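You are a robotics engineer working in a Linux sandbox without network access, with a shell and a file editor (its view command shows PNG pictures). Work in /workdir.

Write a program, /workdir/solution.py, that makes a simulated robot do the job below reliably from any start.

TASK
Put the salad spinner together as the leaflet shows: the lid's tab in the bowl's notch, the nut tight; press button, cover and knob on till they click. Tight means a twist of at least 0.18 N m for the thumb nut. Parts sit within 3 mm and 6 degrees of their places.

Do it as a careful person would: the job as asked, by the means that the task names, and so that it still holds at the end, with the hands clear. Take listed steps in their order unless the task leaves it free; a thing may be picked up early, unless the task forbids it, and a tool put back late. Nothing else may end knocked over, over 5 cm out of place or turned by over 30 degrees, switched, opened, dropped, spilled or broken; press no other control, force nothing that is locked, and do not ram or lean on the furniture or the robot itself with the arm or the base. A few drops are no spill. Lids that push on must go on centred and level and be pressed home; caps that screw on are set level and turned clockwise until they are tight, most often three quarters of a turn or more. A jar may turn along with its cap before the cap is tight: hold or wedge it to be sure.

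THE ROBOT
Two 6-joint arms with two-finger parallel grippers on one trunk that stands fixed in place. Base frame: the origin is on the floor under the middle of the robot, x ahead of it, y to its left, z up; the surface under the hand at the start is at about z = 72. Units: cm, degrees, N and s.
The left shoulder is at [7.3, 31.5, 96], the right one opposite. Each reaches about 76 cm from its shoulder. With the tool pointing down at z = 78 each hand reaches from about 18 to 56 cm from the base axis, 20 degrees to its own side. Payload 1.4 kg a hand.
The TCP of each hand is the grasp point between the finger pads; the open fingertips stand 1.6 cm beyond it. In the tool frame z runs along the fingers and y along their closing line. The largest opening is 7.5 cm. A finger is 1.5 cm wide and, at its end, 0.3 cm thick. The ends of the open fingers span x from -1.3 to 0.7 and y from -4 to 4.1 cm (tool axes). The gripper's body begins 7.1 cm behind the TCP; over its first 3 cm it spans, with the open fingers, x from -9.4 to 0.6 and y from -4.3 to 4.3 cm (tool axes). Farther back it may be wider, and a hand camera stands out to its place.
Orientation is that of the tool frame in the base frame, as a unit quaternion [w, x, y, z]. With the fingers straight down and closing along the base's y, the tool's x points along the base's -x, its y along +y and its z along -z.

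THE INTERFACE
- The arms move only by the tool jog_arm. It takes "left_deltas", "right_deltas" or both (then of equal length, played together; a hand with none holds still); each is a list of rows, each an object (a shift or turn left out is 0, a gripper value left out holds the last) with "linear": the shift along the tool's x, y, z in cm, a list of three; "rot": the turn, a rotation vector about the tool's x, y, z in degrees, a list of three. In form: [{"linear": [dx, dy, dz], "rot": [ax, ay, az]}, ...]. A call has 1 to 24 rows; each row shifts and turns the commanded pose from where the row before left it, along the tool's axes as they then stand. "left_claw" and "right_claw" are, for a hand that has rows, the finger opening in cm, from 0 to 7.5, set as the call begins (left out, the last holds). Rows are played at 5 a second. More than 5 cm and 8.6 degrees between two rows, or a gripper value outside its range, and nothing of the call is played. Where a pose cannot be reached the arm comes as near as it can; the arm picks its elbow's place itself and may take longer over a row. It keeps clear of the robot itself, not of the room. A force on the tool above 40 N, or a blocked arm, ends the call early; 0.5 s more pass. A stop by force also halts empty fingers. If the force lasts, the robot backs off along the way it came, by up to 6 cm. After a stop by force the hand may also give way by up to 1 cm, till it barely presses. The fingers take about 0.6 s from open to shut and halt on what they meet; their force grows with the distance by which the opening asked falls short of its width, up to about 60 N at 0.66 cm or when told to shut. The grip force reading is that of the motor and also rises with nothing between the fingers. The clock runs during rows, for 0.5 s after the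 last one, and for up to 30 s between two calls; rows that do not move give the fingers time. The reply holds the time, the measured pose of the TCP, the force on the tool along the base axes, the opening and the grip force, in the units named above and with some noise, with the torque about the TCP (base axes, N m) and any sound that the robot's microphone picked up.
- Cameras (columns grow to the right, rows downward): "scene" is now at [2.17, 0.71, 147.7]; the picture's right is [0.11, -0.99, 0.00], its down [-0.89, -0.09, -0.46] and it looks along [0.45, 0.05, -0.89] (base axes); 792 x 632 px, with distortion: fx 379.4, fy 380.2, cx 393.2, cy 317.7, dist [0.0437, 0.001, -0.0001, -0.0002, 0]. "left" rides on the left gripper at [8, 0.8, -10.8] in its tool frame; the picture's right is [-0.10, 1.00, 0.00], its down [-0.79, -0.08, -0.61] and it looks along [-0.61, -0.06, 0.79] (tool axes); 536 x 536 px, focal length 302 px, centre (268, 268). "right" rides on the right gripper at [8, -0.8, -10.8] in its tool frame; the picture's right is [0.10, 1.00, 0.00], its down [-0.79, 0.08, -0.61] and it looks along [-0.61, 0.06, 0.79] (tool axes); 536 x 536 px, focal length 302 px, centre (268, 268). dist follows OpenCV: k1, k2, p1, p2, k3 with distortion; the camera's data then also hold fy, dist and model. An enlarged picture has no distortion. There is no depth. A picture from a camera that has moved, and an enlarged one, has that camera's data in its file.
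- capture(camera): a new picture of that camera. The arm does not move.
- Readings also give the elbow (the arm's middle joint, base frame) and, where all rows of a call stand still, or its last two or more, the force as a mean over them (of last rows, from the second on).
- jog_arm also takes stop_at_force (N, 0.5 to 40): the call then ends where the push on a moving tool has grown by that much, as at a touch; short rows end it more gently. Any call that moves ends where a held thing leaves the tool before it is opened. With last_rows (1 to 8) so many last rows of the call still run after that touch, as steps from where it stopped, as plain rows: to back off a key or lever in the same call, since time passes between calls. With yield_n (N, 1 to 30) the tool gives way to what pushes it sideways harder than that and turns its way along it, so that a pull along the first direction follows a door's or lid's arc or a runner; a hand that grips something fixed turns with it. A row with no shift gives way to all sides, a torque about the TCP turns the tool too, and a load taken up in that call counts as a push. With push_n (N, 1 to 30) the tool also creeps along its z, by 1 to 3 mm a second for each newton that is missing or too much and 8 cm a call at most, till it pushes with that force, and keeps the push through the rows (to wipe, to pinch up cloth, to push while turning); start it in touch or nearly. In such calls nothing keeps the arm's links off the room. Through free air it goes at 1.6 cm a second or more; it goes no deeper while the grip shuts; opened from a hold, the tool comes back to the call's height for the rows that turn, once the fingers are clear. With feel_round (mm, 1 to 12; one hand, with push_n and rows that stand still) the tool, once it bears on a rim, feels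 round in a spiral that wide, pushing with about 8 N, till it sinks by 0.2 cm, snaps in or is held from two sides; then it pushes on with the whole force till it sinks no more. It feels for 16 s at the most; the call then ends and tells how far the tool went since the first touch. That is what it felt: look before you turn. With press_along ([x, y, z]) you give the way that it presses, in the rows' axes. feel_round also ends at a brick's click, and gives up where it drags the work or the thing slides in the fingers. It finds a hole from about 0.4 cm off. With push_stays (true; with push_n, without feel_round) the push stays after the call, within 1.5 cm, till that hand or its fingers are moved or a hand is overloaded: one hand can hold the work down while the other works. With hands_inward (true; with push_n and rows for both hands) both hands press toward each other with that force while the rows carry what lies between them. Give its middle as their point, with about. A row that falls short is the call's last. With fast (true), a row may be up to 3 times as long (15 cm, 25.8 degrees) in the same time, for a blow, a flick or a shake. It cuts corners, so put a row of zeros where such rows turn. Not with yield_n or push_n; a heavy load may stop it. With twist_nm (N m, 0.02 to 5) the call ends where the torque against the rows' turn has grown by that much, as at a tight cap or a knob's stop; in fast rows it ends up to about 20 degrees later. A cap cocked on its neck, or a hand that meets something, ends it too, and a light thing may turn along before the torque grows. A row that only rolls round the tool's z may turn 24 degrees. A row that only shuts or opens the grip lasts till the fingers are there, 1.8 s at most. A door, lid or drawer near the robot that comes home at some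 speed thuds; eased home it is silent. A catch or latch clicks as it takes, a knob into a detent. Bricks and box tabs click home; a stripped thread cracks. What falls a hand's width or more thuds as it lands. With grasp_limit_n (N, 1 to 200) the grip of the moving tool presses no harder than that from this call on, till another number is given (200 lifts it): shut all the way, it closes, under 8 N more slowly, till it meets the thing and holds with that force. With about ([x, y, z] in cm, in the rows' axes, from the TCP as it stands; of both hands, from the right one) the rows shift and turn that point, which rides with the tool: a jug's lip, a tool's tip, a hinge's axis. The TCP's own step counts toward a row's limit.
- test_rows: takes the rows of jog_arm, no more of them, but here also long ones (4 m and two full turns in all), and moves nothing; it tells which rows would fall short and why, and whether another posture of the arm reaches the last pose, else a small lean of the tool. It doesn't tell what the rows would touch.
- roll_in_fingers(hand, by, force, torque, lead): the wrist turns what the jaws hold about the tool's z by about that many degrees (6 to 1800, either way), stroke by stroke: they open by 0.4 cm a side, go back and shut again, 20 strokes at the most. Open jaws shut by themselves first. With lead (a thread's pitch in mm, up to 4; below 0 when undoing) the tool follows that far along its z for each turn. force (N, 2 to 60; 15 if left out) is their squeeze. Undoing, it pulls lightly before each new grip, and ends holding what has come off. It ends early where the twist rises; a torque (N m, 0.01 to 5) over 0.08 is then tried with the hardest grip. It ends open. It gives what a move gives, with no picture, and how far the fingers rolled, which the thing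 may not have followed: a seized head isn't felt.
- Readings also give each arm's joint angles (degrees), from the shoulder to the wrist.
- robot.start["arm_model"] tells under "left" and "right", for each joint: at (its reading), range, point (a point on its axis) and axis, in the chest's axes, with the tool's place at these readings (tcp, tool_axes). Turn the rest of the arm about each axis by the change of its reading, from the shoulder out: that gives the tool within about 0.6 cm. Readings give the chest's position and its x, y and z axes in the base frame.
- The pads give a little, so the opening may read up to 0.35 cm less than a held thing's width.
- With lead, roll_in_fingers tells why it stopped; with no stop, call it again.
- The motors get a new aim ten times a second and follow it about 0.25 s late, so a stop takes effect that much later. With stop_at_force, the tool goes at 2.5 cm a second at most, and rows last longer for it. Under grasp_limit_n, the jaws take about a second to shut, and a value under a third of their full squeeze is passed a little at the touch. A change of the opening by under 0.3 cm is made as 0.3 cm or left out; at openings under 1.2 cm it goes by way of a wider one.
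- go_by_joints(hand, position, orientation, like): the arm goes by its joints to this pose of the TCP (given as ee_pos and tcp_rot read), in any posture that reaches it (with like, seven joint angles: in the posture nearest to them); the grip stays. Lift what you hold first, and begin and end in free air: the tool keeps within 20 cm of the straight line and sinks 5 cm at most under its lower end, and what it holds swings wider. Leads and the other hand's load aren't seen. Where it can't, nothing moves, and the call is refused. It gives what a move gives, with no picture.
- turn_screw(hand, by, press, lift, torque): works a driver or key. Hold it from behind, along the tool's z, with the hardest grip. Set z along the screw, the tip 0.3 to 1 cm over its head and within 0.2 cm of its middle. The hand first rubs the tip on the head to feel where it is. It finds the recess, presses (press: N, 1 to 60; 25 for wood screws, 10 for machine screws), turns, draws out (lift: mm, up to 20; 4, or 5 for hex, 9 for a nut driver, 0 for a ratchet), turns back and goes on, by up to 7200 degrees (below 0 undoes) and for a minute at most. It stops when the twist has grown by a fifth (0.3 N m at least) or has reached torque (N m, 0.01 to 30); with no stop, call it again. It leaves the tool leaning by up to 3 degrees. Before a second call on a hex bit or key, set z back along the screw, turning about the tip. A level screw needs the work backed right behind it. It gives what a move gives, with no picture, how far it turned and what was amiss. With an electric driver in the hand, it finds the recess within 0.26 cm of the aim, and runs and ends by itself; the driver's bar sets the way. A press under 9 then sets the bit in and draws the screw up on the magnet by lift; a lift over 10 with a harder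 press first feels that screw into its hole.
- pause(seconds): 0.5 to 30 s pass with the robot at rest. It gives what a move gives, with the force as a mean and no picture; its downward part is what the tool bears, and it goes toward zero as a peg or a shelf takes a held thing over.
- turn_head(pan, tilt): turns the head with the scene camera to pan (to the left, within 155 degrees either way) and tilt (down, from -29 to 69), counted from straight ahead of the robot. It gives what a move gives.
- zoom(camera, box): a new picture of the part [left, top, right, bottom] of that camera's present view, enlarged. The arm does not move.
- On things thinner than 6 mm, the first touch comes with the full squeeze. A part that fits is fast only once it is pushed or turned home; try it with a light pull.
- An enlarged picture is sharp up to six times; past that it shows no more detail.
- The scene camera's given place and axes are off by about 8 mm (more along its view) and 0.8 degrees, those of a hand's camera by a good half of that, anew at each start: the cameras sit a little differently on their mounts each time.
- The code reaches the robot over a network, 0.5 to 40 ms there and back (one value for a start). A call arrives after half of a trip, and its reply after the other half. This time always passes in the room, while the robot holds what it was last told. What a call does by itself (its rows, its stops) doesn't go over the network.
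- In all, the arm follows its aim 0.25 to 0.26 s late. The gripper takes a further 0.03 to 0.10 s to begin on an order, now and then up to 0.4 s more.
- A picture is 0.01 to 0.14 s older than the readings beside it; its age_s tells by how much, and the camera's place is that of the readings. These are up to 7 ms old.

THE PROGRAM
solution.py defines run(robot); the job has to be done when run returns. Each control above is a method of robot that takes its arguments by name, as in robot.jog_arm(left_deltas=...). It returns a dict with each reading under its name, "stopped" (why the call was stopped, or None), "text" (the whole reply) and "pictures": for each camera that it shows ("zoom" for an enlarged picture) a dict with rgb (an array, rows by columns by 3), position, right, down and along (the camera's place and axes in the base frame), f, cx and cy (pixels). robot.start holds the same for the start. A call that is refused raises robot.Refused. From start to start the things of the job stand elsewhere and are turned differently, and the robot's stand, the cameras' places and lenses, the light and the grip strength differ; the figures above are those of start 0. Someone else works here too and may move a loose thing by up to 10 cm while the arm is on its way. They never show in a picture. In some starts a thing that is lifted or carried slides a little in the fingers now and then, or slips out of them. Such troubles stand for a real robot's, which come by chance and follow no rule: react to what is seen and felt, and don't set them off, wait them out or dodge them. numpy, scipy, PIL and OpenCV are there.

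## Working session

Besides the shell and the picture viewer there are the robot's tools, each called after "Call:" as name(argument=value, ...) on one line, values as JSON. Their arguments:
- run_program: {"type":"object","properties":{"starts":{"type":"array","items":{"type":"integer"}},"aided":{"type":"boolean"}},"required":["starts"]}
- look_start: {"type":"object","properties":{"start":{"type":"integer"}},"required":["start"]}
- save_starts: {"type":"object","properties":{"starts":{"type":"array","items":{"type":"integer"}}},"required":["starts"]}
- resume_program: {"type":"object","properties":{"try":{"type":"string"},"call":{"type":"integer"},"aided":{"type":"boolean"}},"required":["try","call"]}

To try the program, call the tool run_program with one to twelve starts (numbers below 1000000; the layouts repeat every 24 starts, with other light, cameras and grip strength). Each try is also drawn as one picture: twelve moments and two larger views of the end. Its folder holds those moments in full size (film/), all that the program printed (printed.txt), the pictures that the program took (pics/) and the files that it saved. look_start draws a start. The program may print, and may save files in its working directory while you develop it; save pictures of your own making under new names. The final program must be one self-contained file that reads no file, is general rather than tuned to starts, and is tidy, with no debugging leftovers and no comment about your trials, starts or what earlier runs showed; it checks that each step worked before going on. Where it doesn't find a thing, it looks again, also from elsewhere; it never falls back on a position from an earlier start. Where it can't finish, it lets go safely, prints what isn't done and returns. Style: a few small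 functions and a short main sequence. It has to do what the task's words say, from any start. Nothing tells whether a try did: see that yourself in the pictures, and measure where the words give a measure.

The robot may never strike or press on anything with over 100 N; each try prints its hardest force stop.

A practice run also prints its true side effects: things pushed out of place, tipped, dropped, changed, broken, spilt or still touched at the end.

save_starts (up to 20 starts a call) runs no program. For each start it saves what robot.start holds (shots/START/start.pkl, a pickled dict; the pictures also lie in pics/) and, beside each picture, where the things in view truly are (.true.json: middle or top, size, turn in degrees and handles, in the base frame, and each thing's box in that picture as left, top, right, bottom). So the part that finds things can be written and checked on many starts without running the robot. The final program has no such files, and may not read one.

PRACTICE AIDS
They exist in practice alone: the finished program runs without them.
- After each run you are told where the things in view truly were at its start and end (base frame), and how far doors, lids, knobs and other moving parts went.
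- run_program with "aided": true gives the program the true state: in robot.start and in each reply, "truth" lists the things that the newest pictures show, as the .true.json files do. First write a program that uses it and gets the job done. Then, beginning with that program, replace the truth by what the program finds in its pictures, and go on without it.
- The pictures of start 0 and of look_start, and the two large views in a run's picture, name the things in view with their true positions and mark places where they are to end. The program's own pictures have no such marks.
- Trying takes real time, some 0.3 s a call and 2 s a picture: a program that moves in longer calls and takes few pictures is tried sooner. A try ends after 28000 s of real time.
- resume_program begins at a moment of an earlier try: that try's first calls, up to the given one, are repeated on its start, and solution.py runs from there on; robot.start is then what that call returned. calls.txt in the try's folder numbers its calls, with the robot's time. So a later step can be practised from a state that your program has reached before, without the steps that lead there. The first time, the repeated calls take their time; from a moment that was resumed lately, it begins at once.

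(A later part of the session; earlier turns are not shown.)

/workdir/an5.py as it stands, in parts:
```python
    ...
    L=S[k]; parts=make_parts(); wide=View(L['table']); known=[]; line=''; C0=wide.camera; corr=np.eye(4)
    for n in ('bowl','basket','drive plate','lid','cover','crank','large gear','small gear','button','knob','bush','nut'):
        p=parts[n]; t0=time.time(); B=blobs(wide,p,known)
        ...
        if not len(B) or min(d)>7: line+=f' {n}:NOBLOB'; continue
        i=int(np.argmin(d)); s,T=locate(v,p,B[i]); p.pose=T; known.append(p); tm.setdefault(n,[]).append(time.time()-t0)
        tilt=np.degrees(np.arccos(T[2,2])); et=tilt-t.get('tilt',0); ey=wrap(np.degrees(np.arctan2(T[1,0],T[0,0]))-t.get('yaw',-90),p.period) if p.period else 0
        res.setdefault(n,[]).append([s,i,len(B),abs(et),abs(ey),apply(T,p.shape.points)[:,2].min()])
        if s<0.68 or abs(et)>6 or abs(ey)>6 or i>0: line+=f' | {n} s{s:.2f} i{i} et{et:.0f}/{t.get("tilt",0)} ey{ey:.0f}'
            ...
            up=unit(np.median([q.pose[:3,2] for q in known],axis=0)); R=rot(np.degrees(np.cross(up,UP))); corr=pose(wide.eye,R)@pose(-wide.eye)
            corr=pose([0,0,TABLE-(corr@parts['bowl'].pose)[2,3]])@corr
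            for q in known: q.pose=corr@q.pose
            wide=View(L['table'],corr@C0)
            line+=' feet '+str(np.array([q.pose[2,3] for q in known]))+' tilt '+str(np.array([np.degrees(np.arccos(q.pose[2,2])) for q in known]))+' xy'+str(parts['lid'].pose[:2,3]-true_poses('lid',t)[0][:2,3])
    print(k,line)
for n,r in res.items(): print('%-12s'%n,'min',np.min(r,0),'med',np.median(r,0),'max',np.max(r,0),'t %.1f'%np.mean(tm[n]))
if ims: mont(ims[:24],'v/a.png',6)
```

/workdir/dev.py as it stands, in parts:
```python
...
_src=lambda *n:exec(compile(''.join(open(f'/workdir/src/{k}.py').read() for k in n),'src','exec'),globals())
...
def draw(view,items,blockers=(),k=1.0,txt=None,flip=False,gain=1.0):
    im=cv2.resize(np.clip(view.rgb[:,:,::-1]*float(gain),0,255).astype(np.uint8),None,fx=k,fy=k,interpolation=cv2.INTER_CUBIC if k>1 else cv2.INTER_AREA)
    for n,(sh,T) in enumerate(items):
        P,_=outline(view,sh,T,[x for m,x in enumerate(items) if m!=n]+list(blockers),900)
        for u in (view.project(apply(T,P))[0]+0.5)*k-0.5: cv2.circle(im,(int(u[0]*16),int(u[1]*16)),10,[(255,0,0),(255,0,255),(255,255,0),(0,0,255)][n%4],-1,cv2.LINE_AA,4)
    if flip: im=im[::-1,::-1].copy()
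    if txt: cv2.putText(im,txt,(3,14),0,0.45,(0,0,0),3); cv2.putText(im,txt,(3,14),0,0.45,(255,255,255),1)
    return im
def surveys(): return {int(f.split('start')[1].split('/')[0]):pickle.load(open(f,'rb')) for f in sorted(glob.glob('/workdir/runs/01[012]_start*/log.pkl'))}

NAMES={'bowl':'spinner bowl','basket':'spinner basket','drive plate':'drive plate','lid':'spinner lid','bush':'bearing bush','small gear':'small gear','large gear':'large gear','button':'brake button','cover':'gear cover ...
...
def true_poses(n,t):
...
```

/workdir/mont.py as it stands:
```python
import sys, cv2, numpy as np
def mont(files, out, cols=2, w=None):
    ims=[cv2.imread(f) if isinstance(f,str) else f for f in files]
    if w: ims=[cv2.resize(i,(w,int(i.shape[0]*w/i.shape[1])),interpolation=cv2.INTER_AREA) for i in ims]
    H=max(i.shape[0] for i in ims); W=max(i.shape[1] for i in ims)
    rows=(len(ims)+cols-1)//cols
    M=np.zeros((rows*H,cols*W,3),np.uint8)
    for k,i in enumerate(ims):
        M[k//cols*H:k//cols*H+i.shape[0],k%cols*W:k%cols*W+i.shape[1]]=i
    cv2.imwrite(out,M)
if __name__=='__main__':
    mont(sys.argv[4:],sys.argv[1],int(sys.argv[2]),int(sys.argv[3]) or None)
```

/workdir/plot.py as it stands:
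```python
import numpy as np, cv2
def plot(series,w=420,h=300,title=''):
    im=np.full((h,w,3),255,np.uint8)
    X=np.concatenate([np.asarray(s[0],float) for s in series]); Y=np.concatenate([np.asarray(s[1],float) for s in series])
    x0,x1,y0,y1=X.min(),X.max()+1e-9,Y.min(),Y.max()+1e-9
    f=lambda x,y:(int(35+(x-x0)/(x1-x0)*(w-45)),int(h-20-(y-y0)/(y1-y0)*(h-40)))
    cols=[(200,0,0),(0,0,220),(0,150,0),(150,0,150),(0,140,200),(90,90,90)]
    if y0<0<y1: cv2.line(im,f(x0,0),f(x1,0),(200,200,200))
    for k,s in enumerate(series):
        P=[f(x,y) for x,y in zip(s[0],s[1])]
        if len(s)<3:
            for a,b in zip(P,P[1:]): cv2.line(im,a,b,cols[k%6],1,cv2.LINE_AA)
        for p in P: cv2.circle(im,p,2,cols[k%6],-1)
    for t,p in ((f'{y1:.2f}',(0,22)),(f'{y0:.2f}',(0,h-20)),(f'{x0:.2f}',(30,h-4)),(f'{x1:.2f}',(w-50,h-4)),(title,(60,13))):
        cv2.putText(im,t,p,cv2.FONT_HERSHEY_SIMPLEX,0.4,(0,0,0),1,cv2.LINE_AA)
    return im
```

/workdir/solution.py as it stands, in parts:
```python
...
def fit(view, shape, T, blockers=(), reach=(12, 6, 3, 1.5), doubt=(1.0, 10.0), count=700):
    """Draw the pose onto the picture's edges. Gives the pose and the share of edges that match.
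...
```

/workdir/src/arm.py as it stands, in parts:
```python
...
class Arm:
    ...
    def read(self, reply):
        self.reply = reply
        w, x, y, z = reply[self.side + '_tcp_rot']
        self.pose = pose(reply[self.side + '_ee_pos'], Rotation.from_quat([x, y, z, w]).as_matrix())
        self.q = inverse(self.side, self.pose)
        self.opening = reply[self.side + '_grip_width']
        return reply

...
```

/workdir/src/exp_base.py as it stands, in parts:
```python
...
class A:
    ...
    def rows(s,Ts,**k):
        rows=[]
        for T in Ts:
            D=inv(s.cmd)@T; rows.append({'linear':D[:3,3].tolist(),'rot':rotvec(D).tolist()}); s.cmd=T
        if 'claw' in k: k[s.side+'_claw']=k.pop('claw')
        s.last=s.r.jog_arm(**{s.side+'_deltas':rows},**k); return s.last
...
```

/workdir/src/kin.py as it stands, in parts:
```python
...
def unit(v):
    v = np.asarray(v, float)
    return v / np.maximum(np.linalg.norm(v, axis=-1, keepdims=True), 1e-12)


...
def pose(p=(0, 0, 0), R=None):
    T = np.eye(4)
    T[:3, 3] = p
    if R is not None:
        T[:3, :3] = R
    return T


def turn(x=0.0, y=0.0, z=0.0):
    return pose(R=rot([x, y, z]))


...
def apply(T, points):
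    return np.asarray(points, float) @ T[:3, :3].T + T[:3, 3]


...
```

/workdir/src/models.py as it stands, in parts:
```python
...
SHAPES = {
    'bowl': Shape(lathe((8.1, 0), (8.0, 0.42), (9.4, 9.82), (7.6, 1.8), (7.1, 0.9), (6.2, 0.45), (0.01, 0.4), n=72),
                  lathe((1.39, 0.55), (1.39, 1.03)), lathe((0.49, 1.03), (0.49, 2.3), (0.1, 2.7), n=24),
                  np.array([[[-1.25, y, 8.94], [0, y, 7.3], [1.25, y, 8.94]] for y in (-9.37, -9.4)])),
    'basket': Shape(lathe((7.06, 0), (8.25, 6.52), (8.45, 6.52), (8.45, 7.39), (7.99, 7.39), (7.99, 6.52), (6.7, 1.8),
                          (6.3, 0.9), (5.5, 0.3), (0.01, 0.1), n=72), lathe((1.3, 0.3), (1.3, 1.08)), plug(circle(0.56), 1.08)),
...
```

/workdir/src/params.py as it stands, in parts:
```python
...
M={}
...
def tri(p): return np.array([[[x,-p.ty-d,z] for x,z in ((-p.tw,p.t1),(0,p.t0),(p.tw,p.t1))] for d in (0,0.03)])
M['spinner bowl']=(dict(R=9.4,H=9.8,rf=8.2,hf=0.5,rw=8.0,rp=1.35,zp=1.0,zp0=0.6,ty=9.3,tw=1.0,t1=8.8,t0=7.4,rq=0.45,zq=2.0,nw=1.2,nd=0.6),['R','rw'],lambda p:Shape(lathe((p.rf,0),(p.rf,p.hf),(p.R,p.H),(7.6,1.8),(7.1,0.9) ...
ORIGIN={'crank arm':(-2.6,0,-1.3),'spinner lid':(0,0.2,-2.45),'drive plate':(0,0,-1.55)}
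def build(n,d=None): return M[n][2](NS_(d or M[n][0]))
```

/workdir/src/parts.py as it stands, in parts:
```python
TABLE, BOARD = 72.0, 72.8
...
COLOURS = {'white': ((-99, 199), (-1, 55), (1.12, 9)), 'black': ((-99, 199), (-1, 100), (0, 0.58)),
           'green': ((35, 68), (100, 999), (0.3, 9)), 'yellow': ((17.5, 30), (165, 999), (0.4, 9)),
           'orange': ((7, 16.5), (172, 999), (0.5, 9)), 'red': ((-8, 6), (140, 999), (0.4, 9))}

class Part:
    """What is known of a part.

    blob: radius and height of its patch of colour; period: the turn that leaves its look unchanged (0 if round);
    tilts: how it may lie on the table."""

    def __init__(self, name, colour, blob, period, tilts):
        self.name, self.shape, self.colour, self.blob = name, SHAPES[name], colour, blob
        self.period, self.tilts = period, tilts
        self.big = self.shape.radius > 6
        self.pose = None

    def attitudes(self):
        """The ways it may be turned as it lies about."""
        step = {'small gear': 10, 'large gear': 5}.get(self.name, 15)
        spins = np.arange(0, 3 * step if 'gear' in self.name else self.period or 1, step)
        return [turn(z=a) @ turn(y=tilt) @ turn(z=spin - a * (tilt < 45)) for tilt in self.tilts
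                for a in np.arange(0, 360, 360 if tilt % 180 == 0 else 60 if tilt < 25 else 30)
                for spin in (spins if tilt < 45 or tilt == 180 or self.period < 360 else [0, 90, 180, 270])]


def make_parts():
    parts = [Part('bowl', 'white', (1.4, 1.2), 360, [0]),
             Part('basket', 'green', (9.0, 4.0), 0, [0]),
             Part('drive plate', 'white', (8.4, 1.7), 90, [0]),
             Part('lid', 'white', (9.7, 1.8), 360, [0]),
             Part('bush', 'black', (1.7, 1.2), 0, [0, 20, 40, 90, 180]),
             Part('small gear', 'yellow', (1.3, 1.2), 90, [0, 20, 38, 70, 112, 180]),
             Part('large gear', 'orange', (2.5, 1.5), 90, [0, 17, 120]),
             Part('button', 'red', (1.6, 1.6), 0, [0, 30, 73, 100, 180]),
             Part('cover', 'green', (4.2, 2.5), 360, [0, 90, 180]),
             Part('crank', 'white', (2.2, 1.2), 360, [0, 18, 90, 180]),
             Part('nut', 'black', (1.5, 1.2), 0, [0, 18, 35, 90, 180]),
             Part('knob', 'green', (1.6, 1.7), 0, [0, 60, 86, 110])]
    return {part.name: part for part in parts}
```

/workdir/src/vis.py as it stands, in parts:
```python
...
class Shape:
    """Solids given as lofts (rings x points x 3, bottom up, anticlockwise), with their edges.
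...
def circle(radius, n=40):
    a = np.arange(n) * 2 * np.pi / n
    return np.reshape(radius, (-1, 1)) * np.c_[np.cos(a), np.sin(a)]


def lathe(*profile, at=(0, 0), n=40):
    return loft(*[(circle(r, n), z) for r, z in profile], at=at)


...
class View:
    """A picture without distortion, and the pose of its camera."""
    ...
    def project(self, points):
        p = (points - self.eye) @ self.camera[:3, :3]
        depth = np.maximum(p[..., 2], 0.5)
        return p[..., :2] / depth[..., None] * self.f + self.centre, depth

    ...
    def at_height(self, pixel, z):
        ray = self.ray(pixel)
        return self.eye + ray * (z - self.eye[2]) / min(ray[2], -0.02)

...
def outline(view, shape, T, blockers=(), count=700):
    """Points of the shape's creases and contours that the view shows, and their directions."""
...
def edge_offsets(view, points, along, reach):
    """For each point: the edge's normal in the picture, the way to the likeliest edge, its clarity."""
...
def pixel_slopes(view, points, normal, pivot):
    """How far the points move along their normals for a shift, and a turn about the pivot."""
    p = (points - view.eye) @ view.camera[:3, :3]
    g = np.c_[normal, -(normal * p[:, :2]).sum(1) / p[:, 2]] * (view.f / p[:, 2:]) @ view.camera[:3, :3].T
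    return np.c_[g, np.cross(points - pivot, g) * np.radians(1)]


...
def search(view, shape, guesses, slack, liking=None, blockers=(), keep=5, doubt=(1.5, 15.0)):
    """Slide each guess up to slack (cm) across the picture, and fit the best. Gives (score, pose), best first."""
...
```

```bash
cd /workdir && cat > src/survey.py <<'EOF'


# ---------------------------------------------------------------- finding the parts

def likeness(view, colour):
    """Which pixels of the view have this colour."""
    hsv = cv2.cvtColor(view.smooth / 255, cv2.COLOR_RGB2HSV) * [0.5, 255, 1]
    hsv[..., 0] = (hsv[..., 0] + 20) % 180 - 20
    hsv[..., 2] /= np.median(hsv[..., 2])
    low, high = np.transpose(COLOURS[colour])
    return ((hsv > low) & (hsv < high)).all(2)


def silhouette(view, shape, T):
    mask = np.zeros(view.rgb.shape[:2], np.uint8)
    for corners in np.clip(view.project(apply(T, shape.triangles))[0], -3000, 3000).round().astype(np.int32):
        cv2.fillConvexPoly(mask, corners, 1)
    return mask


def blobs(view, part, known):
    """Places on the table with a patch of the part's colour and size, likeliest first."""
    if part.colour == 'white':
        mask = view.smooth.min(2) / np.median(view.smooth.max(2))
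    else:
        mask = likeness(view, part.colour).astype(np.float32)
    for other in known:
        if other.colour == part.colour and other.name != 'bowl':
            mask[cv2.dilate(silhouette(view, other.shape, other.pose), np.ones((5, 5))) > 0] = np.median(mask)
    core, around, height = part.blob
    x, y = np.mgrid[15:90:0.3, -78:78:0.3]
    grid = np.dstack([x, y, np.full_like(x, TABLE + height)])
    uv = view.project(grid)[0].astype(np.float32)
    plan = cv2.GaussianBlur(cv2.remap(mask, uv[..., 0], uv[..., 1], cv2.INTER_LINEAR), (0, 0), core / 0.6)
    ring = [np.roll(plan, shift, (0, 1)) for shift in circle(around / 0.3, 12).round().astype(int)]
    response = (plan - np.sort(ring, axis=0)[-3]) * (x > 23) * (x < 78)
    peaks = (response >= cv2.dilate(response, np.ones((int(around * 4) | 1,) * 2))) & (response > 0.08)
    return grid[peaks][np.argsort(-response[peaks])]


def resting(part, attitude, x, y, floor):
    """The part's pose, so turned, with its middle over (x, y) and its lowest point on the floor."""
    points, middle = apply(attitude, part.shape.points), apply(attitude, part.shape.middle)
    return pose([x - middle[0], y - middle[1], floor - points[:, 2].min()]) @ attitude


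def overlap(view, part, T, liking, blockers):
    """How well the part's colour fills its silhouette and ends with it; 1 where colour tells nothing."""
    if part.big or part.colour == 'white':
        return 1.0
    inside = silhouette(view, part.shape, T)
    width = int(0.25 * view.f / view.project(T[:3, 3])[1]) + 2
    around = cv2.dilate(inside, np.ones((2 * width + 1,) * 2)) > 0
    for body, place in blockers:
        around &= silhouette(view, body, place) == 0
    inside, liking = (inside > 0) & around, liking & around
    return min(1.0, 0.25 + (inside & liking).sum() / max(1, (inside | liking).sum()))


def polish(view, shape, T, blockers, doubt):
    """Fit afresh from poses close by, since edges that lie close together are easily mistaken."""
    best = fit(view, shape, T, blockers, (3, 1.8), doubt)[::-1]
    for _ in range(3):
        score, T = best
        pivot = apply(T, shape.middle)
        depth = view.project(pivot)[1]
        size = min(0.03 * shape.radius + 0.04, 8 * depth / view.f)
        axes = np.array([*view.camera[:3, :2].T, unit(pivot - view.eye) * min(depth / shape.radius, 3 * doubt[0] / size)])
        for shift in np.r_[axes, -axes] * size:
            best = max(best, fit(view, shape, pose(shift) @ T, blockers, (4, 2.5, 1.8), doubt, 400)[::-1], key=first)
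        if best[0] < score + 0.02:
            break
    return best


def first(item):
    return item[0]


def match(view, part, guesses, slack, doubt, blockers=()):
    """The best fit near any of the guesses, as (score, pose); edges and colour both count."""
    liking = likeness(view, part.colour)
    fits = search(view, part.shape, guesses, slack, None if part.big else liking, blockers, 3 if part.big else 10, doubt)
    if not fits:
        return 0.0, guesses[0]
    T = max(fits, key=lambda item: item[0] * overlap(view, part, item[1], liking, blockers) * part.odds(item[1]))[1]
    if part.name == 'bowl':
        T = mark_turn(view, T)
    score, T = polish(view, part.shape, T, blockers, doubt)
    if part.name in SPOKES:
        turns = np.arange(0, 90, 360 / SPOKES[part.name])
        score, T = max((fit(view, part.shape, T @ turn(z=a), blockers, (3, 1.8), doubt, 1500)[::-1] for a in turns), key=first)
    return score * overlap(view, part, T, liking, blockers), T


def mark_turn(view, T):
    """Turn the bowl's pose so that its mark lies on the green triangle under the notch."""
    green = cv2.GaussianBlur(likeness(view, 'green').astype(np.float32), (0, 0), 3)
    poses = [T @ turn(z=a) for a in range(0, 360, 2)]
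    probes = [[0, -9.4, 8.4], [-1.5, -9.2, 7.6], [1.5, -9.2, 7.6], [0, -9.4, 9.6]]
    uv = view.project(np.array([apply(P, probes) for P in poses]))[0].astype(np.float32)
    seen = cv2.remap(green, uv[..., 0], uv[..., 1], cv2.INTER_LINEAR)
    return poses[np.argmax(seen[:, 0] - seen[:, 1:].max(1))]


def locate(view, part, spot, floor, doubt):
    """Fit the part, however it lies, to the patch of colour at the spot."""
    pixel, guesses = view.project(spot)[0], []
    for attitude in part.attitudes():
        level = apply(resting(part, attitude, 0, 0, floor), part.shape.middle)[2]
        centre = spot if part.big else view.at_height(pixel, level)
        guesses.append(resting(part, attitude, *centre[:2], floor))
    return match(view, part, guesses, 3.5 if part.big else 2.0, doubt)
EOF
python - <<'EOF'
s=open('/workdir/src/parts.py').read()
i=s.index('def make_parts')
s=s[:i].rstrip()+'''

    def odds(self, T):
        """Parts mostly stand upright."""
        return 1.0 if T[2, 2] > 0.997 or self.name == 'knob' else 0.85 if self.name == 'crank' and T[2, 2] < 0.8 else 0.96


def make_parts():
    parts = [Part('bowl', 'white', (1.4, 3.0, 1.2), 0, [0]),
             Part('basket', 'green', (7.0, 15.0, 4.0), 0, [0]),
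             Part('drive plate', 'white', (7.0, 13.0, 1.7), 45, [0]),
             Part('lid', 'white', (8.0, 14.0, 1.8), 360, [0]),
             Part('bush', 'black', (1.7, 3.5, 1.2), 0, [0, 20, 40, 90, 180]),
             Part('small gear', 'yellow', (1.3, 3.0, 1.2), 90, [0, 20, 38, 70, 112, 180]),
             Part('large gear', 'orange', (2.5, 5.0, 1.5), 90, [0, 17, 120]),
             Part('button', 'red', (1.6, 3.5, 1.6), 0, [0, 30, 73, 100, 180]),
             Part('cover', 'green', (4.0, 8.0, 2.5), 360, [0, 90, 180]),
             Part('crank', 'white', (2.2, 6.0, 1.2), 360, [0, 18, 90, 163]),
             Part('nut', 'black', (1.5, 3.5, 1.2), 0, [0, 18, 35, 90, 180]),
             Part('knob', 'green', (1.6, 3.8, 1.7), 0, [0, 60, 86, 110])]
    return {part.name: part for part in parts}
'''
s=s.replace("\n\nclass Part","SPOKES = {'drive plate': 8, 'small gear': 12, 'large gear': 24}\n\n\nclass Part")
s=s.replace('''        step = {'small gear': 10, 'large gear': 5}.get(self.name, 15)
        spins = np.arange(0, 3 * step if 'gear' in self.name else self.period or 1, step)
''','''        spins = np.arange(3) * 120 / SPOKES[self.name] if self.name in SPOKES else np.arange(0, self.period or 1, 15)
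''').replace("'white', (7.0, 13.0, 1.7), 45","'white', (7.0, 13.0, 1.7), 90")
open('/workdir/src/parts.py','w').write(s)
s=open('/workdir/an5.py').read()
s=s.replace("('bowl','basket','drive plate','lid','cover'","('basket','drive plate','lid','bowl','cover'").replace("locate(v,p,B[i])","locate(v,p,B[i],*((72,(0.15,0.3)) if n=='bowl' else (72.8+{'lid':0.2,'drive plate':0.6}.get(n,0),(2,10)) if p.big else (72.4,(0.3,15))))")
s=s.replace("corr=pose([0,0,TABLE-(corr@parts['bowl'].pose)[2,3]])@corr","corr=pose([0,0,BOARD-np.median([(corr@q.pose)[2,3]-f for q,f in zip(known,(0,1.02,1.12))])])@corr")
s=s.replace("if p.period else 0","if p.period else 0\n        if n=='bowl': ey=np.degrees(np.arctan2(T[1,0],T[0,0]))+90; line+=' bowl z %.2f'%T[2,3]")
s=s.replace("or i>0:","or i>1:").replace("+' xy'+str(parts['lid'].pose[:2,3]-true_poses('lid',t)[0][:2,3])","")
open('/workdir/an5.py','w').write(s)
EOF
(python an5.py 0 1 2 3 4 5 6 7 8 9 10 11 > v/o1.txt; cp v/a.png v/b.png) & python an5.py 12 13 14 15 16 17 18 19 20 21 22 23 > v/o2.txt; wait; cat v/o1.txt v/o2.txt
```

```text
0  feet [72.83 73.82 73.92] tilt [0.04 0.02 0.  ] bowl z 72.84 | bowl s0.69 i2 et0/0 ey2
1  feet [72.8  73.8  73.92] tilt [0.03 0.   0.01] bowl z 72.83 | bowl s0.72 i3 et0/0 ey2 | crank s0.89 i2 et0/0 ey-0
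2  feet [72.81 73.82 73.88] tilt [0.05 0.04 0.01] bowl z 72.89 | bowl s0.32 i16 et0/0 ey-6 | crank s0.85 i4 et0/0 ey1
3  feet [72.8  73.83 73.89] tilt [0.02 0.04 0.  ] bowl z 72.79 | bowl s0.67 i7 et0/0 ey-2 | crank s0.91 i2 et0/0 ey0
4  feet [72.8  73.85 73.9 ] tilt [0.02 0.04 0.05] bowl z 72.73 | bowl s0.75 i6 et0/0 ey-0
5  feet [72.83 73.82 73.9 ] tilt [0.03 0.01 0.  ] bowl z 72.79 | bowl s0.75 i5 et0/0 ey0
6  feet [72.8  73.81 73.92] tilt [0.04 0.   0.  ] bowl z 72.80 | bowl s0.73 i3 et0/0 ey0
7  feet [72.81 73.82 73.92] tilt [0.05 0.   0.02] bowl z 72.84 | bowl s0.71 i3 et0/0 ey-0 | nut s0.90 i2 et-1/32 ey0
8  | basket s0.54 i0 et1/0 ey0 feet [71.53 73.9  73.92] tilt [0.48 0.01 0.07] bowl:NOBLOB | crank s0.89 i3 et0/0 ey-1
9  feet [72.85 73.82 73.9 ] tilt [ nan 0.04 0.05] bowl z 71.65 | bowl s0.47 i1 et0/0 ey2
10  feet [72.8  73.86 73.86] tilt [0.06 0.   0.08] bowl:NOBLOB
11  feet [72.8  73.87 73.92] tilt [0.03 0.04 0.  ] bowl z 72.81 | bowl s0.68 i4 et0/0 ey-0 | crank s0.89 i2 et0/0 ey-1
basket       min [ 0.54  0.    3.    0.19  0.   71.64] med [ 0.9   0.    3.    0.54  0.   72.63] max [ 0.92  0.    4.    0.94  0.   75.11] t 0.4
drive plate  min [ 0.75  0.    4.    0.19  0.11 72.23] med [ 0.8   0.    5.    0.58  0.32 73.37] max [ 0.82  0.    8.    0.91  0.95 75.41] t 0.6
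lid          min [ 0.82  0.    2.    0.23  0.01 72.05] med [ 0.86  0.    4.    0.56  0.32 73.44] max [ 0.87  1.    8.    0.97  0.91 76.13] t 0.5
bowl         min [ 0.32  1.   13.    0.01  0.01 71.64] med [ 0.7   3.5  17.    0.04  1.03 72.8 ] max [ 0.75 16.   24.    0.09  6.01 72.88] t 0.7
cover        min [ 0.87  0.    3.    0.03  0.04 72.05] med [ 0.94  0.    3.    0.09  0.54 72.11] max [ 0.96  0.    5.    0.75  1.19 72.98] t 0.7
crank        min [ 0.78  0.    8.    0.22  0.01 71.9 ] med [ 0.89  1.   11.5   0.39  0.32 72.95] max [ 0.92  4.   20.    1.55  1.11 73.65] t 0.9
large gear   min [ 0.76  0.    1.    0.12  0.03 72.46] med [ 0.8   0.    1.    0.25  0.54 73.33] max [ 0.84  0.    2.    0.41  2.74 73.53] t 1.1
small gear   min [ 0.73  0.    1.    0.    0.03 72.18] med [ 0.78  0.    4.5   0.15  0.39 72.44] max [ 0.8   1.    7.    0.29  5.53 72.89] t 0.8
button       min [ 0.78  0.    1.    0.16  0.   71.69] med [ 0.95  0.    3.5   0.21  0.   72.33] max [ 0.96  1.   12.    0.36  0.   72.48] t 0.6
knob         min [ 0.82  0.    3.    0.01  0.   72.41] med [ 0.9   0.    4.    0.18  0.   72.65] max [ 0.93  0.    6.    0.67  0.   73.32] t 0.6
bush         min [ 0.81  0.   23.    0.05  0.   72.06] med [ 0.93  0.   32.5   0.2   0.   72.79] max [ 0.96  0.   41.    2.34  0.   72.97] t 0.5
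nut          min [ 0.86  0.   22.    0.56  0.   70.6 ] med [ 0.9   0.   34.    0.68  0.   71.49] max [ 0.94  2.   39.    0.81  0.   71.65] t 0.6
12  feet [72.8  73.82 73.89] tilt [0.03 0.01 0.  ] bowl z 72.80 | bowl s0.73 i4 et0/0 ey0 | crank s0.11 i2 et10/0 ey14 | small gear s0.79 i0 et0/112 ey-30 | bush s0.93 i2 et-0/5 ey0
13  feet [72.82 73.82 73.86] tilt [0.02 0.06 0.04] bowl z 72.73 | bowl s0.68 i11 et0/0 ey-0
14  feet [72.82 73.82 73.89] tilt [0.04 0.01 0.01] bowl z 72.86 | bowl s0.68 i4 et0/0 ey-2
15  | lid s0.62 i0 et1/0 ey9 feet [72.81 73.82 73.9 ] tilt [0.04 0.03 0.  ] bowl z 72.75 | bowl s0.75 i3 et0/0 ey0 | cover s0.85 i0 et0/9 ey180
16  feet [72.83 73.82 73.91] tilt [0.01 0.03 0.04] bowl z 72.76 | bowl s0.72 i3 et0/0 ey0 | crank s0.86 i3 et1/0 ey0
17  feet [72.83 73.82 73.87] tilt [0.   0.03 0.07] bowl z 72.82 | bowl s0.73 i3 et0/0 ey-0 | crank s0.93 i2 et0/0 ey0
18  feet [72.84 73.82 73.91] tilt [0.   0.02 0.04] bowl z 72.78 | bowl s0.74 i6 et0/0 ey0 | crank s0.89 i2 et0/10 ey-0
19  feet [72.76 73.83 73.92] tilt [0.05 0.   0.04] bowl z 72.82 | bowl s0.69 i4 et0/0 ey-0 | nut s0.86 i6 et-0/29 ey0
20  feet [72.8  73.85 73.91] tilt [0.04 0.03 0.01] bowl z 72.83 | bowl s0.65 i6 et0/0 ey0 | nut s0.93 i6 et-0/28 ey0
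21  feet [72.8  73.83 73.88] tilt [0.03 0.   0.02] bowl z 72.84
22  feet [72.84 73.82 73.84] tilt [0.04 0.   0.06] bowl z 72.56 | bowl s0.76 i3 et0/0 ey0
23  feet [72.79 73.85 73.92] tilt [0.05 0.01 0.  ] bowl z 72.81 | bowl s0.62 i5 et0/0 ey0
basket       min [ 0.86  0.    3.    0.13  0.   71.44] med [ 0.9   0.    3.    0.55  0.   72.44] max [ 0.92  0.    4.    0.95  0.   73.52] t 0.4
drive plate  min [ 0.78  0.    3.    0.13  0.02 72.21] med [ 0.8   0.    5.    0.56  0.42 73.1 ] max [ 0.85  1.    8.    0.93  0.56 74.38] t 0.6
lid          min [ 0.62  0.    2.    0.14  0.2  71.65] med [ 0.86  0.    3.5   0.58  0.35 72.99] max [ 0.88  0.    7.    0.89  8.94 73.55] t 0.6
bowl         min [ 0.62  1.    8.    0.    0.   72.53] med [ 0.72  4.   16.    0.08  0.03 72.79] max [ 0.76 11.   27.    0.22  2.   72.86] t 0.7
cover        min [ 0.85  0.    2.    0.04  0.01 72.01] med [ 0.93  0.    3.    0.19  0.42 72.09] max [  0.97   0.     5.     0.62 179.88  72.74] t 0.7
crank        min [ 0.11  0.    7.    0.15  0.01 71.94] med [ 0.88  0.5  11.5   0.45  0.25 72.92] max [ 0.93  3.   17.    9.9  13.83 73.18] t 0.9
large gear   min [ 0.77  0.    1.    0.02  0.04 72.58] med [ 0.8   0.    1.    0.2   0.23 73.31] max [ 0.84  0.    1.    0.71  0.97 73.37] t 1.1
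small gear   min [ 0.71  0.    1.    0.06  0.04 71.71] med [ 0.77  0.    4.5   0.17  0.4  72.55] max [ 0.8   1.    6.    0.42 29.58 72.87] t 0.9
button       min [ 0.74  0.    1.    0.04  0.   71.7 ] med [ 0.95  0.    5.    0.18  0.   72.32] max [ 0.97  1.   10.    1.89  0.   72.5 ] t 0.6
knob         min [ 0.83  0.    2.    0.01  0.   72.27] med [ 0.9   0.    3.    0.16  0.   72.54] max [ 0.92  0.    7.    0.83  0.   73.15] t 0.6
bush         min [ 0.85  0.   23.    0.11  0.   71.79] med [ 0.92  0.   30.    0.26  0.   72.58] max [ 0.96  2.   39.    0.46  0.   72.86] t 0.6
nut          min [ 0.86  0.   24.    0.02  0.   70.56] med [ 0.92  0.   32.    0.67  0.   71.1 ] max [ 0.95  6.   36.    0.97  0.   71.66] t 0.7/workdir/an5.py:25: RuntimeWarning: invalid value encountered in arccos
  line+=' feet '+str(np.array([q.pose[2,3] for q in known]))+' tilt '+str(np.array([np.degrees(np.arccos(q.pose[2,2])) for q in known]))
```

```bash
cd /workdir && python - <<'EOF'
s=open('/workdir/src/survey.py').read()
s=s.replace('''    if part.colour == 'white':
        mask = view''','''    if part.name == 'bowl':
        guesses = [pose([x, y, TABLE]) for x in (40, 52, 64) for y in range(-48, 49, 12)]
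        fits = search(view, part.shape, guesses, 7, keep=8, doubt=(1.0, 0.5))
        return [view.at_height(view.project(apply(T, part.shape.middle))[0], TABLE + part.shape.middle[2]) for _, T in fits]
    if part.colour == 'white':
        mask = view''')
s=s.replace(" and other.name != 'bowl':",":")
s=s.replace('''    if part.name in SPOKES:
        turns = np.arange(0, 90, 360 / SPOKES[part.name])
        score, T = max((fit(view, part.shape, T @ turn(z=a), blockers, (3, 1.8), doubt, 1500)[::-1] for a in turns), key=first)
''','''    if part.name in TWINS:
        twins = [T @ turn(z=a) for a in TWINS[part.name]]
        score, T = max((fit(view, part.shape, P, blockers, (6, 3, 1.8), doubt, 1500)[::-1] for P in twins), key=first)
''').replace("3 if part.big else 10","5 if part.big else 10")
s=s.replace('''        for shift in np.r_[axes, -axes] * size:
''','''        for shift in np.r_[axes, -axes, 2 * axes[2:], -2 * axes[2:]] * size:
''')
open('/workdir/src/survey.py','w').write(s)
s=open('/workdir/src/parts.py').read()
s=s.replace("\n\n\nclass Part","""
# Turns after which a part looks nearly, but not quite, the same.
TWINS = {'drive plate': (0, 45), 'lid': (0, -8, 8), 'small gear': (0, 30, 60), 'large gear': range(0, 90, 15), 'cover': (0, 180)}


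class Part""").replace("Part('bowl', 'white', (1.4, 3.0, 1.2)","Part('bowl', None, None").replace("360, [0, 90, 180])","360, [0, 9, 90, 180])")
open('/workdir/src/parts.py','w').write(s)
s=open('/workdir/src/survey.py').read()
s=s.replace("    liking = likeness(view, part.colour)\n    fits = search(view, part.shape, guesses, slack, None if part.big else liking,","    liking = None if part.big else likeness(view, part.colour)\n    fits = search(view, part.shape, guesses, slack, liking,")
open('/workdir/src/survey.py','w').write(s)
s=open('/workdir/an5.py').read()
s=s.replace("np.arccos(q.pose[2,2])","np.arccos(min(1,q.pose[2,2]))").replace("        tilt=np.deg","        keep[k,n]=(T,v.camera,s)\n        tilt=np.deg").replace("res={};","res={}; keep={};")+"pickle.dump(keep,open(f'v/keep{sys.argv[1]}.pkl','wb'))\n"
s=s.replace("line+=' feet '","0 and ' feet '").replace("; line+=' bowl z %.2f'%T[2,3]","").replace("print('%-12s'%n,'min',np.min(r,0),'med',np.median(r,0),'max',np.max(r,0),'t %.1f'%np.mean(tm[n]))","print(n,np.min(r,0)[0].round(2),end='; ')")
open('/workdir/an5.py','w').write(s)
EOF
(python an5.py 0 1 2 3 4 5 6 7 8 9 10 11 > v/o1.txt; cp v/a.png v/b.png) & python an5.py 12 13 14 15 16 17 18 19 20 21 22 23 > v/o2.txt; wait; cat v/o1.txt v/o2.txt | grep '[a-z]'
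cat > calib3.py <<'EOF'
from calib import *
from scipy.optimize import least_squares
S=surveys(); K={**pickle.load(open('v/keep0.pkl','rb')),**pickle.load(open('v/keep12.pkl','rb'))}
# bowl params with pose tied to level, z=72
name='spinner bowl'; d=dict(M[name][0]); d.update(R=9.5,H=9.9,rf=8.1,rp=1.4,zp=1.04,zp0=0.55,ty=9.47,tw=1.26,t1=9.0,t0=7.35,rq=0.5,zq=2.3,hf=0.42); keys=[k for k in d if k not in('rw','nw','nd')]
obs=[]
for k in S:
    T,C,s=K.get((k,'bowl'),(0,0,0))
    if s<0.66: continue
    v=View(S[k]['zooms'][name],C); p=v.eye+(T[:3,3]-v.eye)*(72-v.eye[2])/(T[2,3]-v.eye[2]); obs.append([v,pose(p)@turn(z=-90)])
for span in (4,3,2,2,1.5,1.5):
    sh=build(name,d); dsh=np.array([(build(name,{**d,k:d[k]+1e-3}).ends-sh.ends)/1e-3 for k in keys]); n=len(keys); rows=[]
    for i,(v,T) in enumerate(obs):
        P,al=outline(v,sh,T,(),1200); a=sh.ends[:,0]; b=sh.ends[:,1]-a; bb=(b*b).sum(1)+1e-12
        t=np.clip((P@b.T-(a*b).sum(1))/bb,0,1); dist=(P*P).sum(1)[:,None]-2*P@a.T+(a*a).sum(1)-2*t*(P@b.T-(a*b).sum(1))+t*t*bb
        e=dist.argmin(1); t=t[np.arange(len(P)),e][None,:,None]; dP=(dsh[:,e,0]*(1-t)+dsh[:,e,1]*t)@T[:3,:3].T
        W=apply(T,P); nr,way,cl=edge_offsets(v,W,al@T[:3,:3].T,span); Sl=pixel_slopes(v,W,nr,T[:3,3])
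        J=np.zeros((len(P),n+3*len(obs))); J[:,:n]=(dP*Sl[None,:,:3]).sum(2).T; J[:,n+3*i:n+3*i+3]=Sl[:,[0,1,5]]; rows.append((J,way,cl))
    J,way,cl=[np.concatenate(x) for x in zip(*rows)]; x=np.zeros(J.shape[1])
    for sc in (span,span*.6,span*.5):
        w=cl/(1+((way-J@x)/sc)**2)**2/span**2; x=np.linalg.solve(J.T@(J*w[:,None])+np.eye(len(x))*np.r_[[100]*n,[1]*3*len(obs)],J.T@(w*way))
    for k,dx in zip(keys,x): d[k]+=dx
    for i,o in enumerate(obs): s=x[n+3*i:n+3*i+3]; o[1]=pose([s[0],s[1],0])@o[1]@turn(z=s[2])
print({k:round(float(v),3) for k,v in d.items()},np.mean(cl*np.exp(-.5*(way/0.9)**2)))
mont([draw(v,[(build(name,d),T)]) for v,T in obs[:2]],'v/c.png',2)
EOF
python calib3.py
```

```text
0  | bowl s0.58 i7 et0/0 ey0
1  | crank s0.89 i2 et0/0 ey-0
2  | bowl s0.50 i6 et0/0 ey0 | crank s0.85 i4 et0/0 ey1
3  | crank s0.91 i2 et0/0 ey0
5  | bowl s0.57 i0 et0/0 ey-0
7  | nut s0.90 i2 et-1/32 ey0
8  | basket s0.54 i0 et1/0 ey0 | bowl s0.67 i0 et0/0 ey-2 | crank s0.89 i3 et0/0 ey-1
9  | bowl s0.69 i2 et0/0 ey0
11  | bowl s0.51 i0 et0/0 ey-0 | crank s0.89 i2 et0/0 ey-1
basket 0.54; drive plate 0.76; lid 0.82; bowl 0.5; cover 0.87; crank 0.79; large gear 0.76; small gear 0.73; button 0.78; knob 0.82; bush 0.8; nut 0.86; 12  | crank s0.12 i2 et11/0 ey57 | small gear s0.79 i0 et0/112 ey-30 | bush s0.93 i2 et-0/5 ey0
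16  | crank s0.86 i3 et1/0 ey0
17  | crank s0.92 i2 et0/0 ey0
18  | crank s0.89 i2 et0/10 ey-0
19  | bowl s0.70 i2 et0/0 ey-0 | nut s0.87 i6 et-0/29 ey0
20  | bowl s0.65 i3 et0/0 ey0 | nut s0.93 i6 et-0/28 ey0
22  | bowl s0.62 i7 et0/0 ey0
23  | bowl s0.63 i1 et0/0 ey-0
basket 0.86; drive plate 0.78; lid 0.78; bowl 0.62; cover 0.84; crank 0.12; large gear 0.77; small gear 0.7; button 0.74; knob 0.83; bush 0.85; nut 0.87; 
{'R': 9.492, 'H': 9.936, 'rf': 8.026, 'hf': 0.366, 'rw': 8.0, 'rp': 1.4, 'zp': 1.051, 'zp0': 0.555, 'ty': 9.427, 'tw': 1.272, 't1': 8.969, 't0': 7.337, 'rq': 0.496, 'zq': 2.352, 'nw': 1.2, 'nd': 0.6} 0.7667534841769331
```

```bash
cd /workdir && python - <<'EOF'
s=open('/workdir/src/models.py').read()
i=s.index("    'bowl': Shape"); j=s.index("    'basket': Shape")
s=s[:i]+'''    'bowl': Shape(lathe((8.03, 0), (8.03, 0.37), (9.49, 9.93), (7.6, 1.8), (7.1, 0.9), (6.2, 0.45), (0.01, 0.4), n=72),
                  lathe((1.4, 0.55), (1.4, 1.05)), lathe((0.5, 1.05), (0.5, 2.35), (0.1, 2.75), n=24),
                  np.array([[[-1.27, y, 8.97], [0, y, 7.34], [1.27, y, 8.97]] for y in (-9.43, -9.46)])),
'''+s[j:]
open('/workdir/src/models.py','w').write(s)
EOF
cat > an6.py <<'EOF'
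from dev import *
import dev; dev._src('models','parts','survey'); from dev import *
S=surveys(); K={**pickle.load(open('v/keep0.pkl','rb')),**pickle.load(open('v/keep12.pkl','rb'))}; P=make_parts()
for k in S:
    T,C,s=K[k,'bowl']; v=View(S[k]['table'],C); B=blobs(v,P['bowl'],[]); z=View(S[k]['zooms']['spinner bowl'],C)
    s,T=locate(z,P['bowl'],B[0],72,(0.15,0.3))
    print(k,np.array([np.linalg.norm((b-T[:3,3])[:2]) for b in B[:4]]).round(1),'%.2f z %.2f'%(s,T[2,3]),end=' | ')
ims=[draw(View(S[k]['zooms'][NAMES[n]],K[k,n][1]),[(SHAPES[n],K[k,n][0])],k=0.66) for k,n in ((8,'basket'),(12,'crank'))]
v=View(S[12]['table'],K[12,'crank'][1]); kn=[]
for n in ('lid','drive plate'): P[n].pose=K[12,n][0]
print(blobs(v,P['crank'],[P['lid'],P['drive plate']]))
mont(ims+[draw(v,[],k=0.66)],'v/a.png',3)
EOF
python an6.py
```

```text
0 [ 0.4  0.3  0.6 22.2] 0.76 z 72.07 | 1 [ 0.1  0.2 23.2 21.8] 0.81 z 72.01 | 10 [ 0.   0.2 20.7 19.6] 0.80 z 72.05 | 11 [ 0.   0.2 21.2 24.1] 0.76 z 72.03 | 12 [0.2 0.2 0.5 0.5] 0.80 z 71.99 | 2 [ 0.1  0.1  0.6 21.4] 0.73 z 72.00 | 3 [ 0.1  0.2 22.8 20.7] 0.75 z 72.02 | 4 [0.1 0.1 0.2 0.2] 0.80 z 72.02 | 5 [ 0.1  0.2  0.2 21.1] 0.83 z 72.02 | 6 [ 0.1  0.2 20.1 22.2] 0.81 z 72.02 | 7 [ 0.1  0.2 21.5 21.9] 0.81 z 72.00 | 8 [ 0.1  0.2 20.6 20. ] 0.72 z 72.01 | 9 [ 0.2  0.3 23.8  0.8] 0.75 z 72.01 | 13 [ 0.   0.2 20.3 20.3] 0.75 z 72.03 | 14 [ 0.   0.2 21.1 24.2] 0.74 z 72.01 | 15 [ 0.2  0.3 22.5 21. ] 0.80 z 72.01 | 16 [0.2 0.5 0.2 0.6] 0.79 z 71.99 | 17 [ 0.2  0.5  0.6 21. ] 0.80 z 72.00 | 18 [ 0.2  0.5 19.8 20.5] 0.82 z 71.99 | 19 [0.  0.  0.2 0.2] 0.75 z 71.99 | 20 [ 0.3  0.3  0.7 20.2] 0.75 z 71.99 | 21 [ 0.   0.2 21.6 23.3] 0.79 z 72.02 | 22 [ 0.   0.2 19.9 20.7] 0.82 z 72.02 | 23 [ 0.   0.4  0.2 20.8] 0.71 z 72.00 | [[ 74.7 -58.2  73.2]
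 [ 56.4   8.1  73.2]
 [ 43.5 -41.4  73.2]
 [ 35.4 -58.8  73.2]
 [ 45.  -61.2  73.2]
 [ 46.5  24.9  73.2]
 [ 42.   49.8  73.2]
 [ 66.3 -25.2  73.2]
 [ 58.8 -23.7  73.2]]
```

View /workdir/v/a.png

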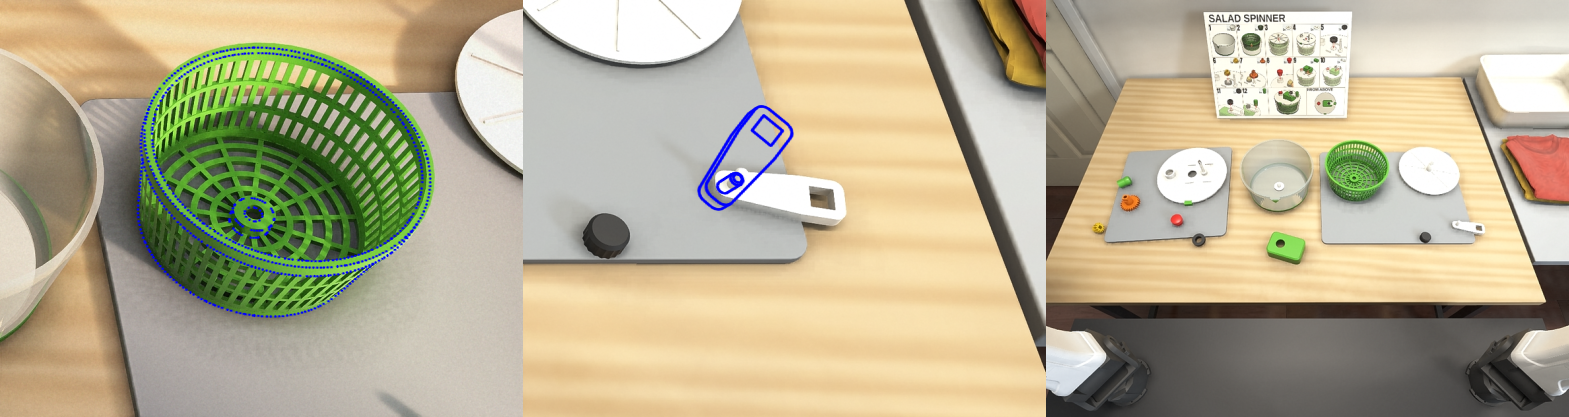

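```bash
cd /workdir && python - <<'EOF'
s=open('/workdir/src/survey.py').read()
i=s.index('def locate')
s=s[:i]+'''def locate(view, part, spot, floors, doubt):
    """Fit the part, however it lies on one of the floors, to the patch of colour at the spot."""
    pixel, guesses = view.project(spot)[0], []
    for floor in floors:
        for attitude in part.attitudes():
            level = apply(resting(part, attitude, 0, 0, floor), part.shape.middle)[2]
            guesses.append(resting(part, attitude, *view.at_height(pixel, level)[:2], floor))
    return match(view, part, guesses, min(4.0, 0.8 + 0.7 * part.shape.radius), doubt)
'''
open('/workdir/src/survey.py','w').write(s)
EOF
cat > an7.py <<'EOF'
from dev import *
import dev; dev._src('models','parts','survey'); from dev import *
S=surveys(); K={**pickle.load(open('v/keep0.pkl','rb')),**pickle.load(open('v/keep12.pkl','rb'))}; P=make_parts()
for a,b in ((('bush','nut'),('nut','bush'),('basket','basket'),('crank','bowl'),('knob','cover')),(('lid','drive plate'),('drive plate','lid'),('lid','lid'),('drive plate','drive plate')))[int(sys.argv[1])]:
    o=[]
    for k in S:
        T,C,s=K[k,b]; v=View(S[k]['zooms'][NAMES[b]],C); c=apply(T,SHAPES[b].middle if b!='bowl' else (0,0,1.2))
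        o.append(locate(v,P[a],c,*(((71.5,73,74.5),(2,10)) if P[a].big else ((72.4,),(0.3,15))))[0])
    print(a,'on',b,np.percentile(o,[0,25,50,75,100]))
EOF
python an7.py 0 & python an7.py 1; wait
```

```text
bush on nut [0.36 0.4  0.42 0.44 0.53]
nut on bush [0.35 0.39 0.4  0.42 0.55]
basket on basket [0.86 0.88 0.9  0.91 0.92]
crank on bowl [0.17 0.22 0.22 0.24 0.29]
knob on cover [0.28 0.31 0.34 0.36 0.45]
lid on drive plate [0.23 0.28 0.29 0.35 0.51]
drive plate on lid [0.14 0.17 0.19 0.19 0.21]
lid on lid [0.78 0.83 0.85 0.86 0.87]
drive plate on drive plate [0.76 0.78 0.8  0.81 0.85]
```

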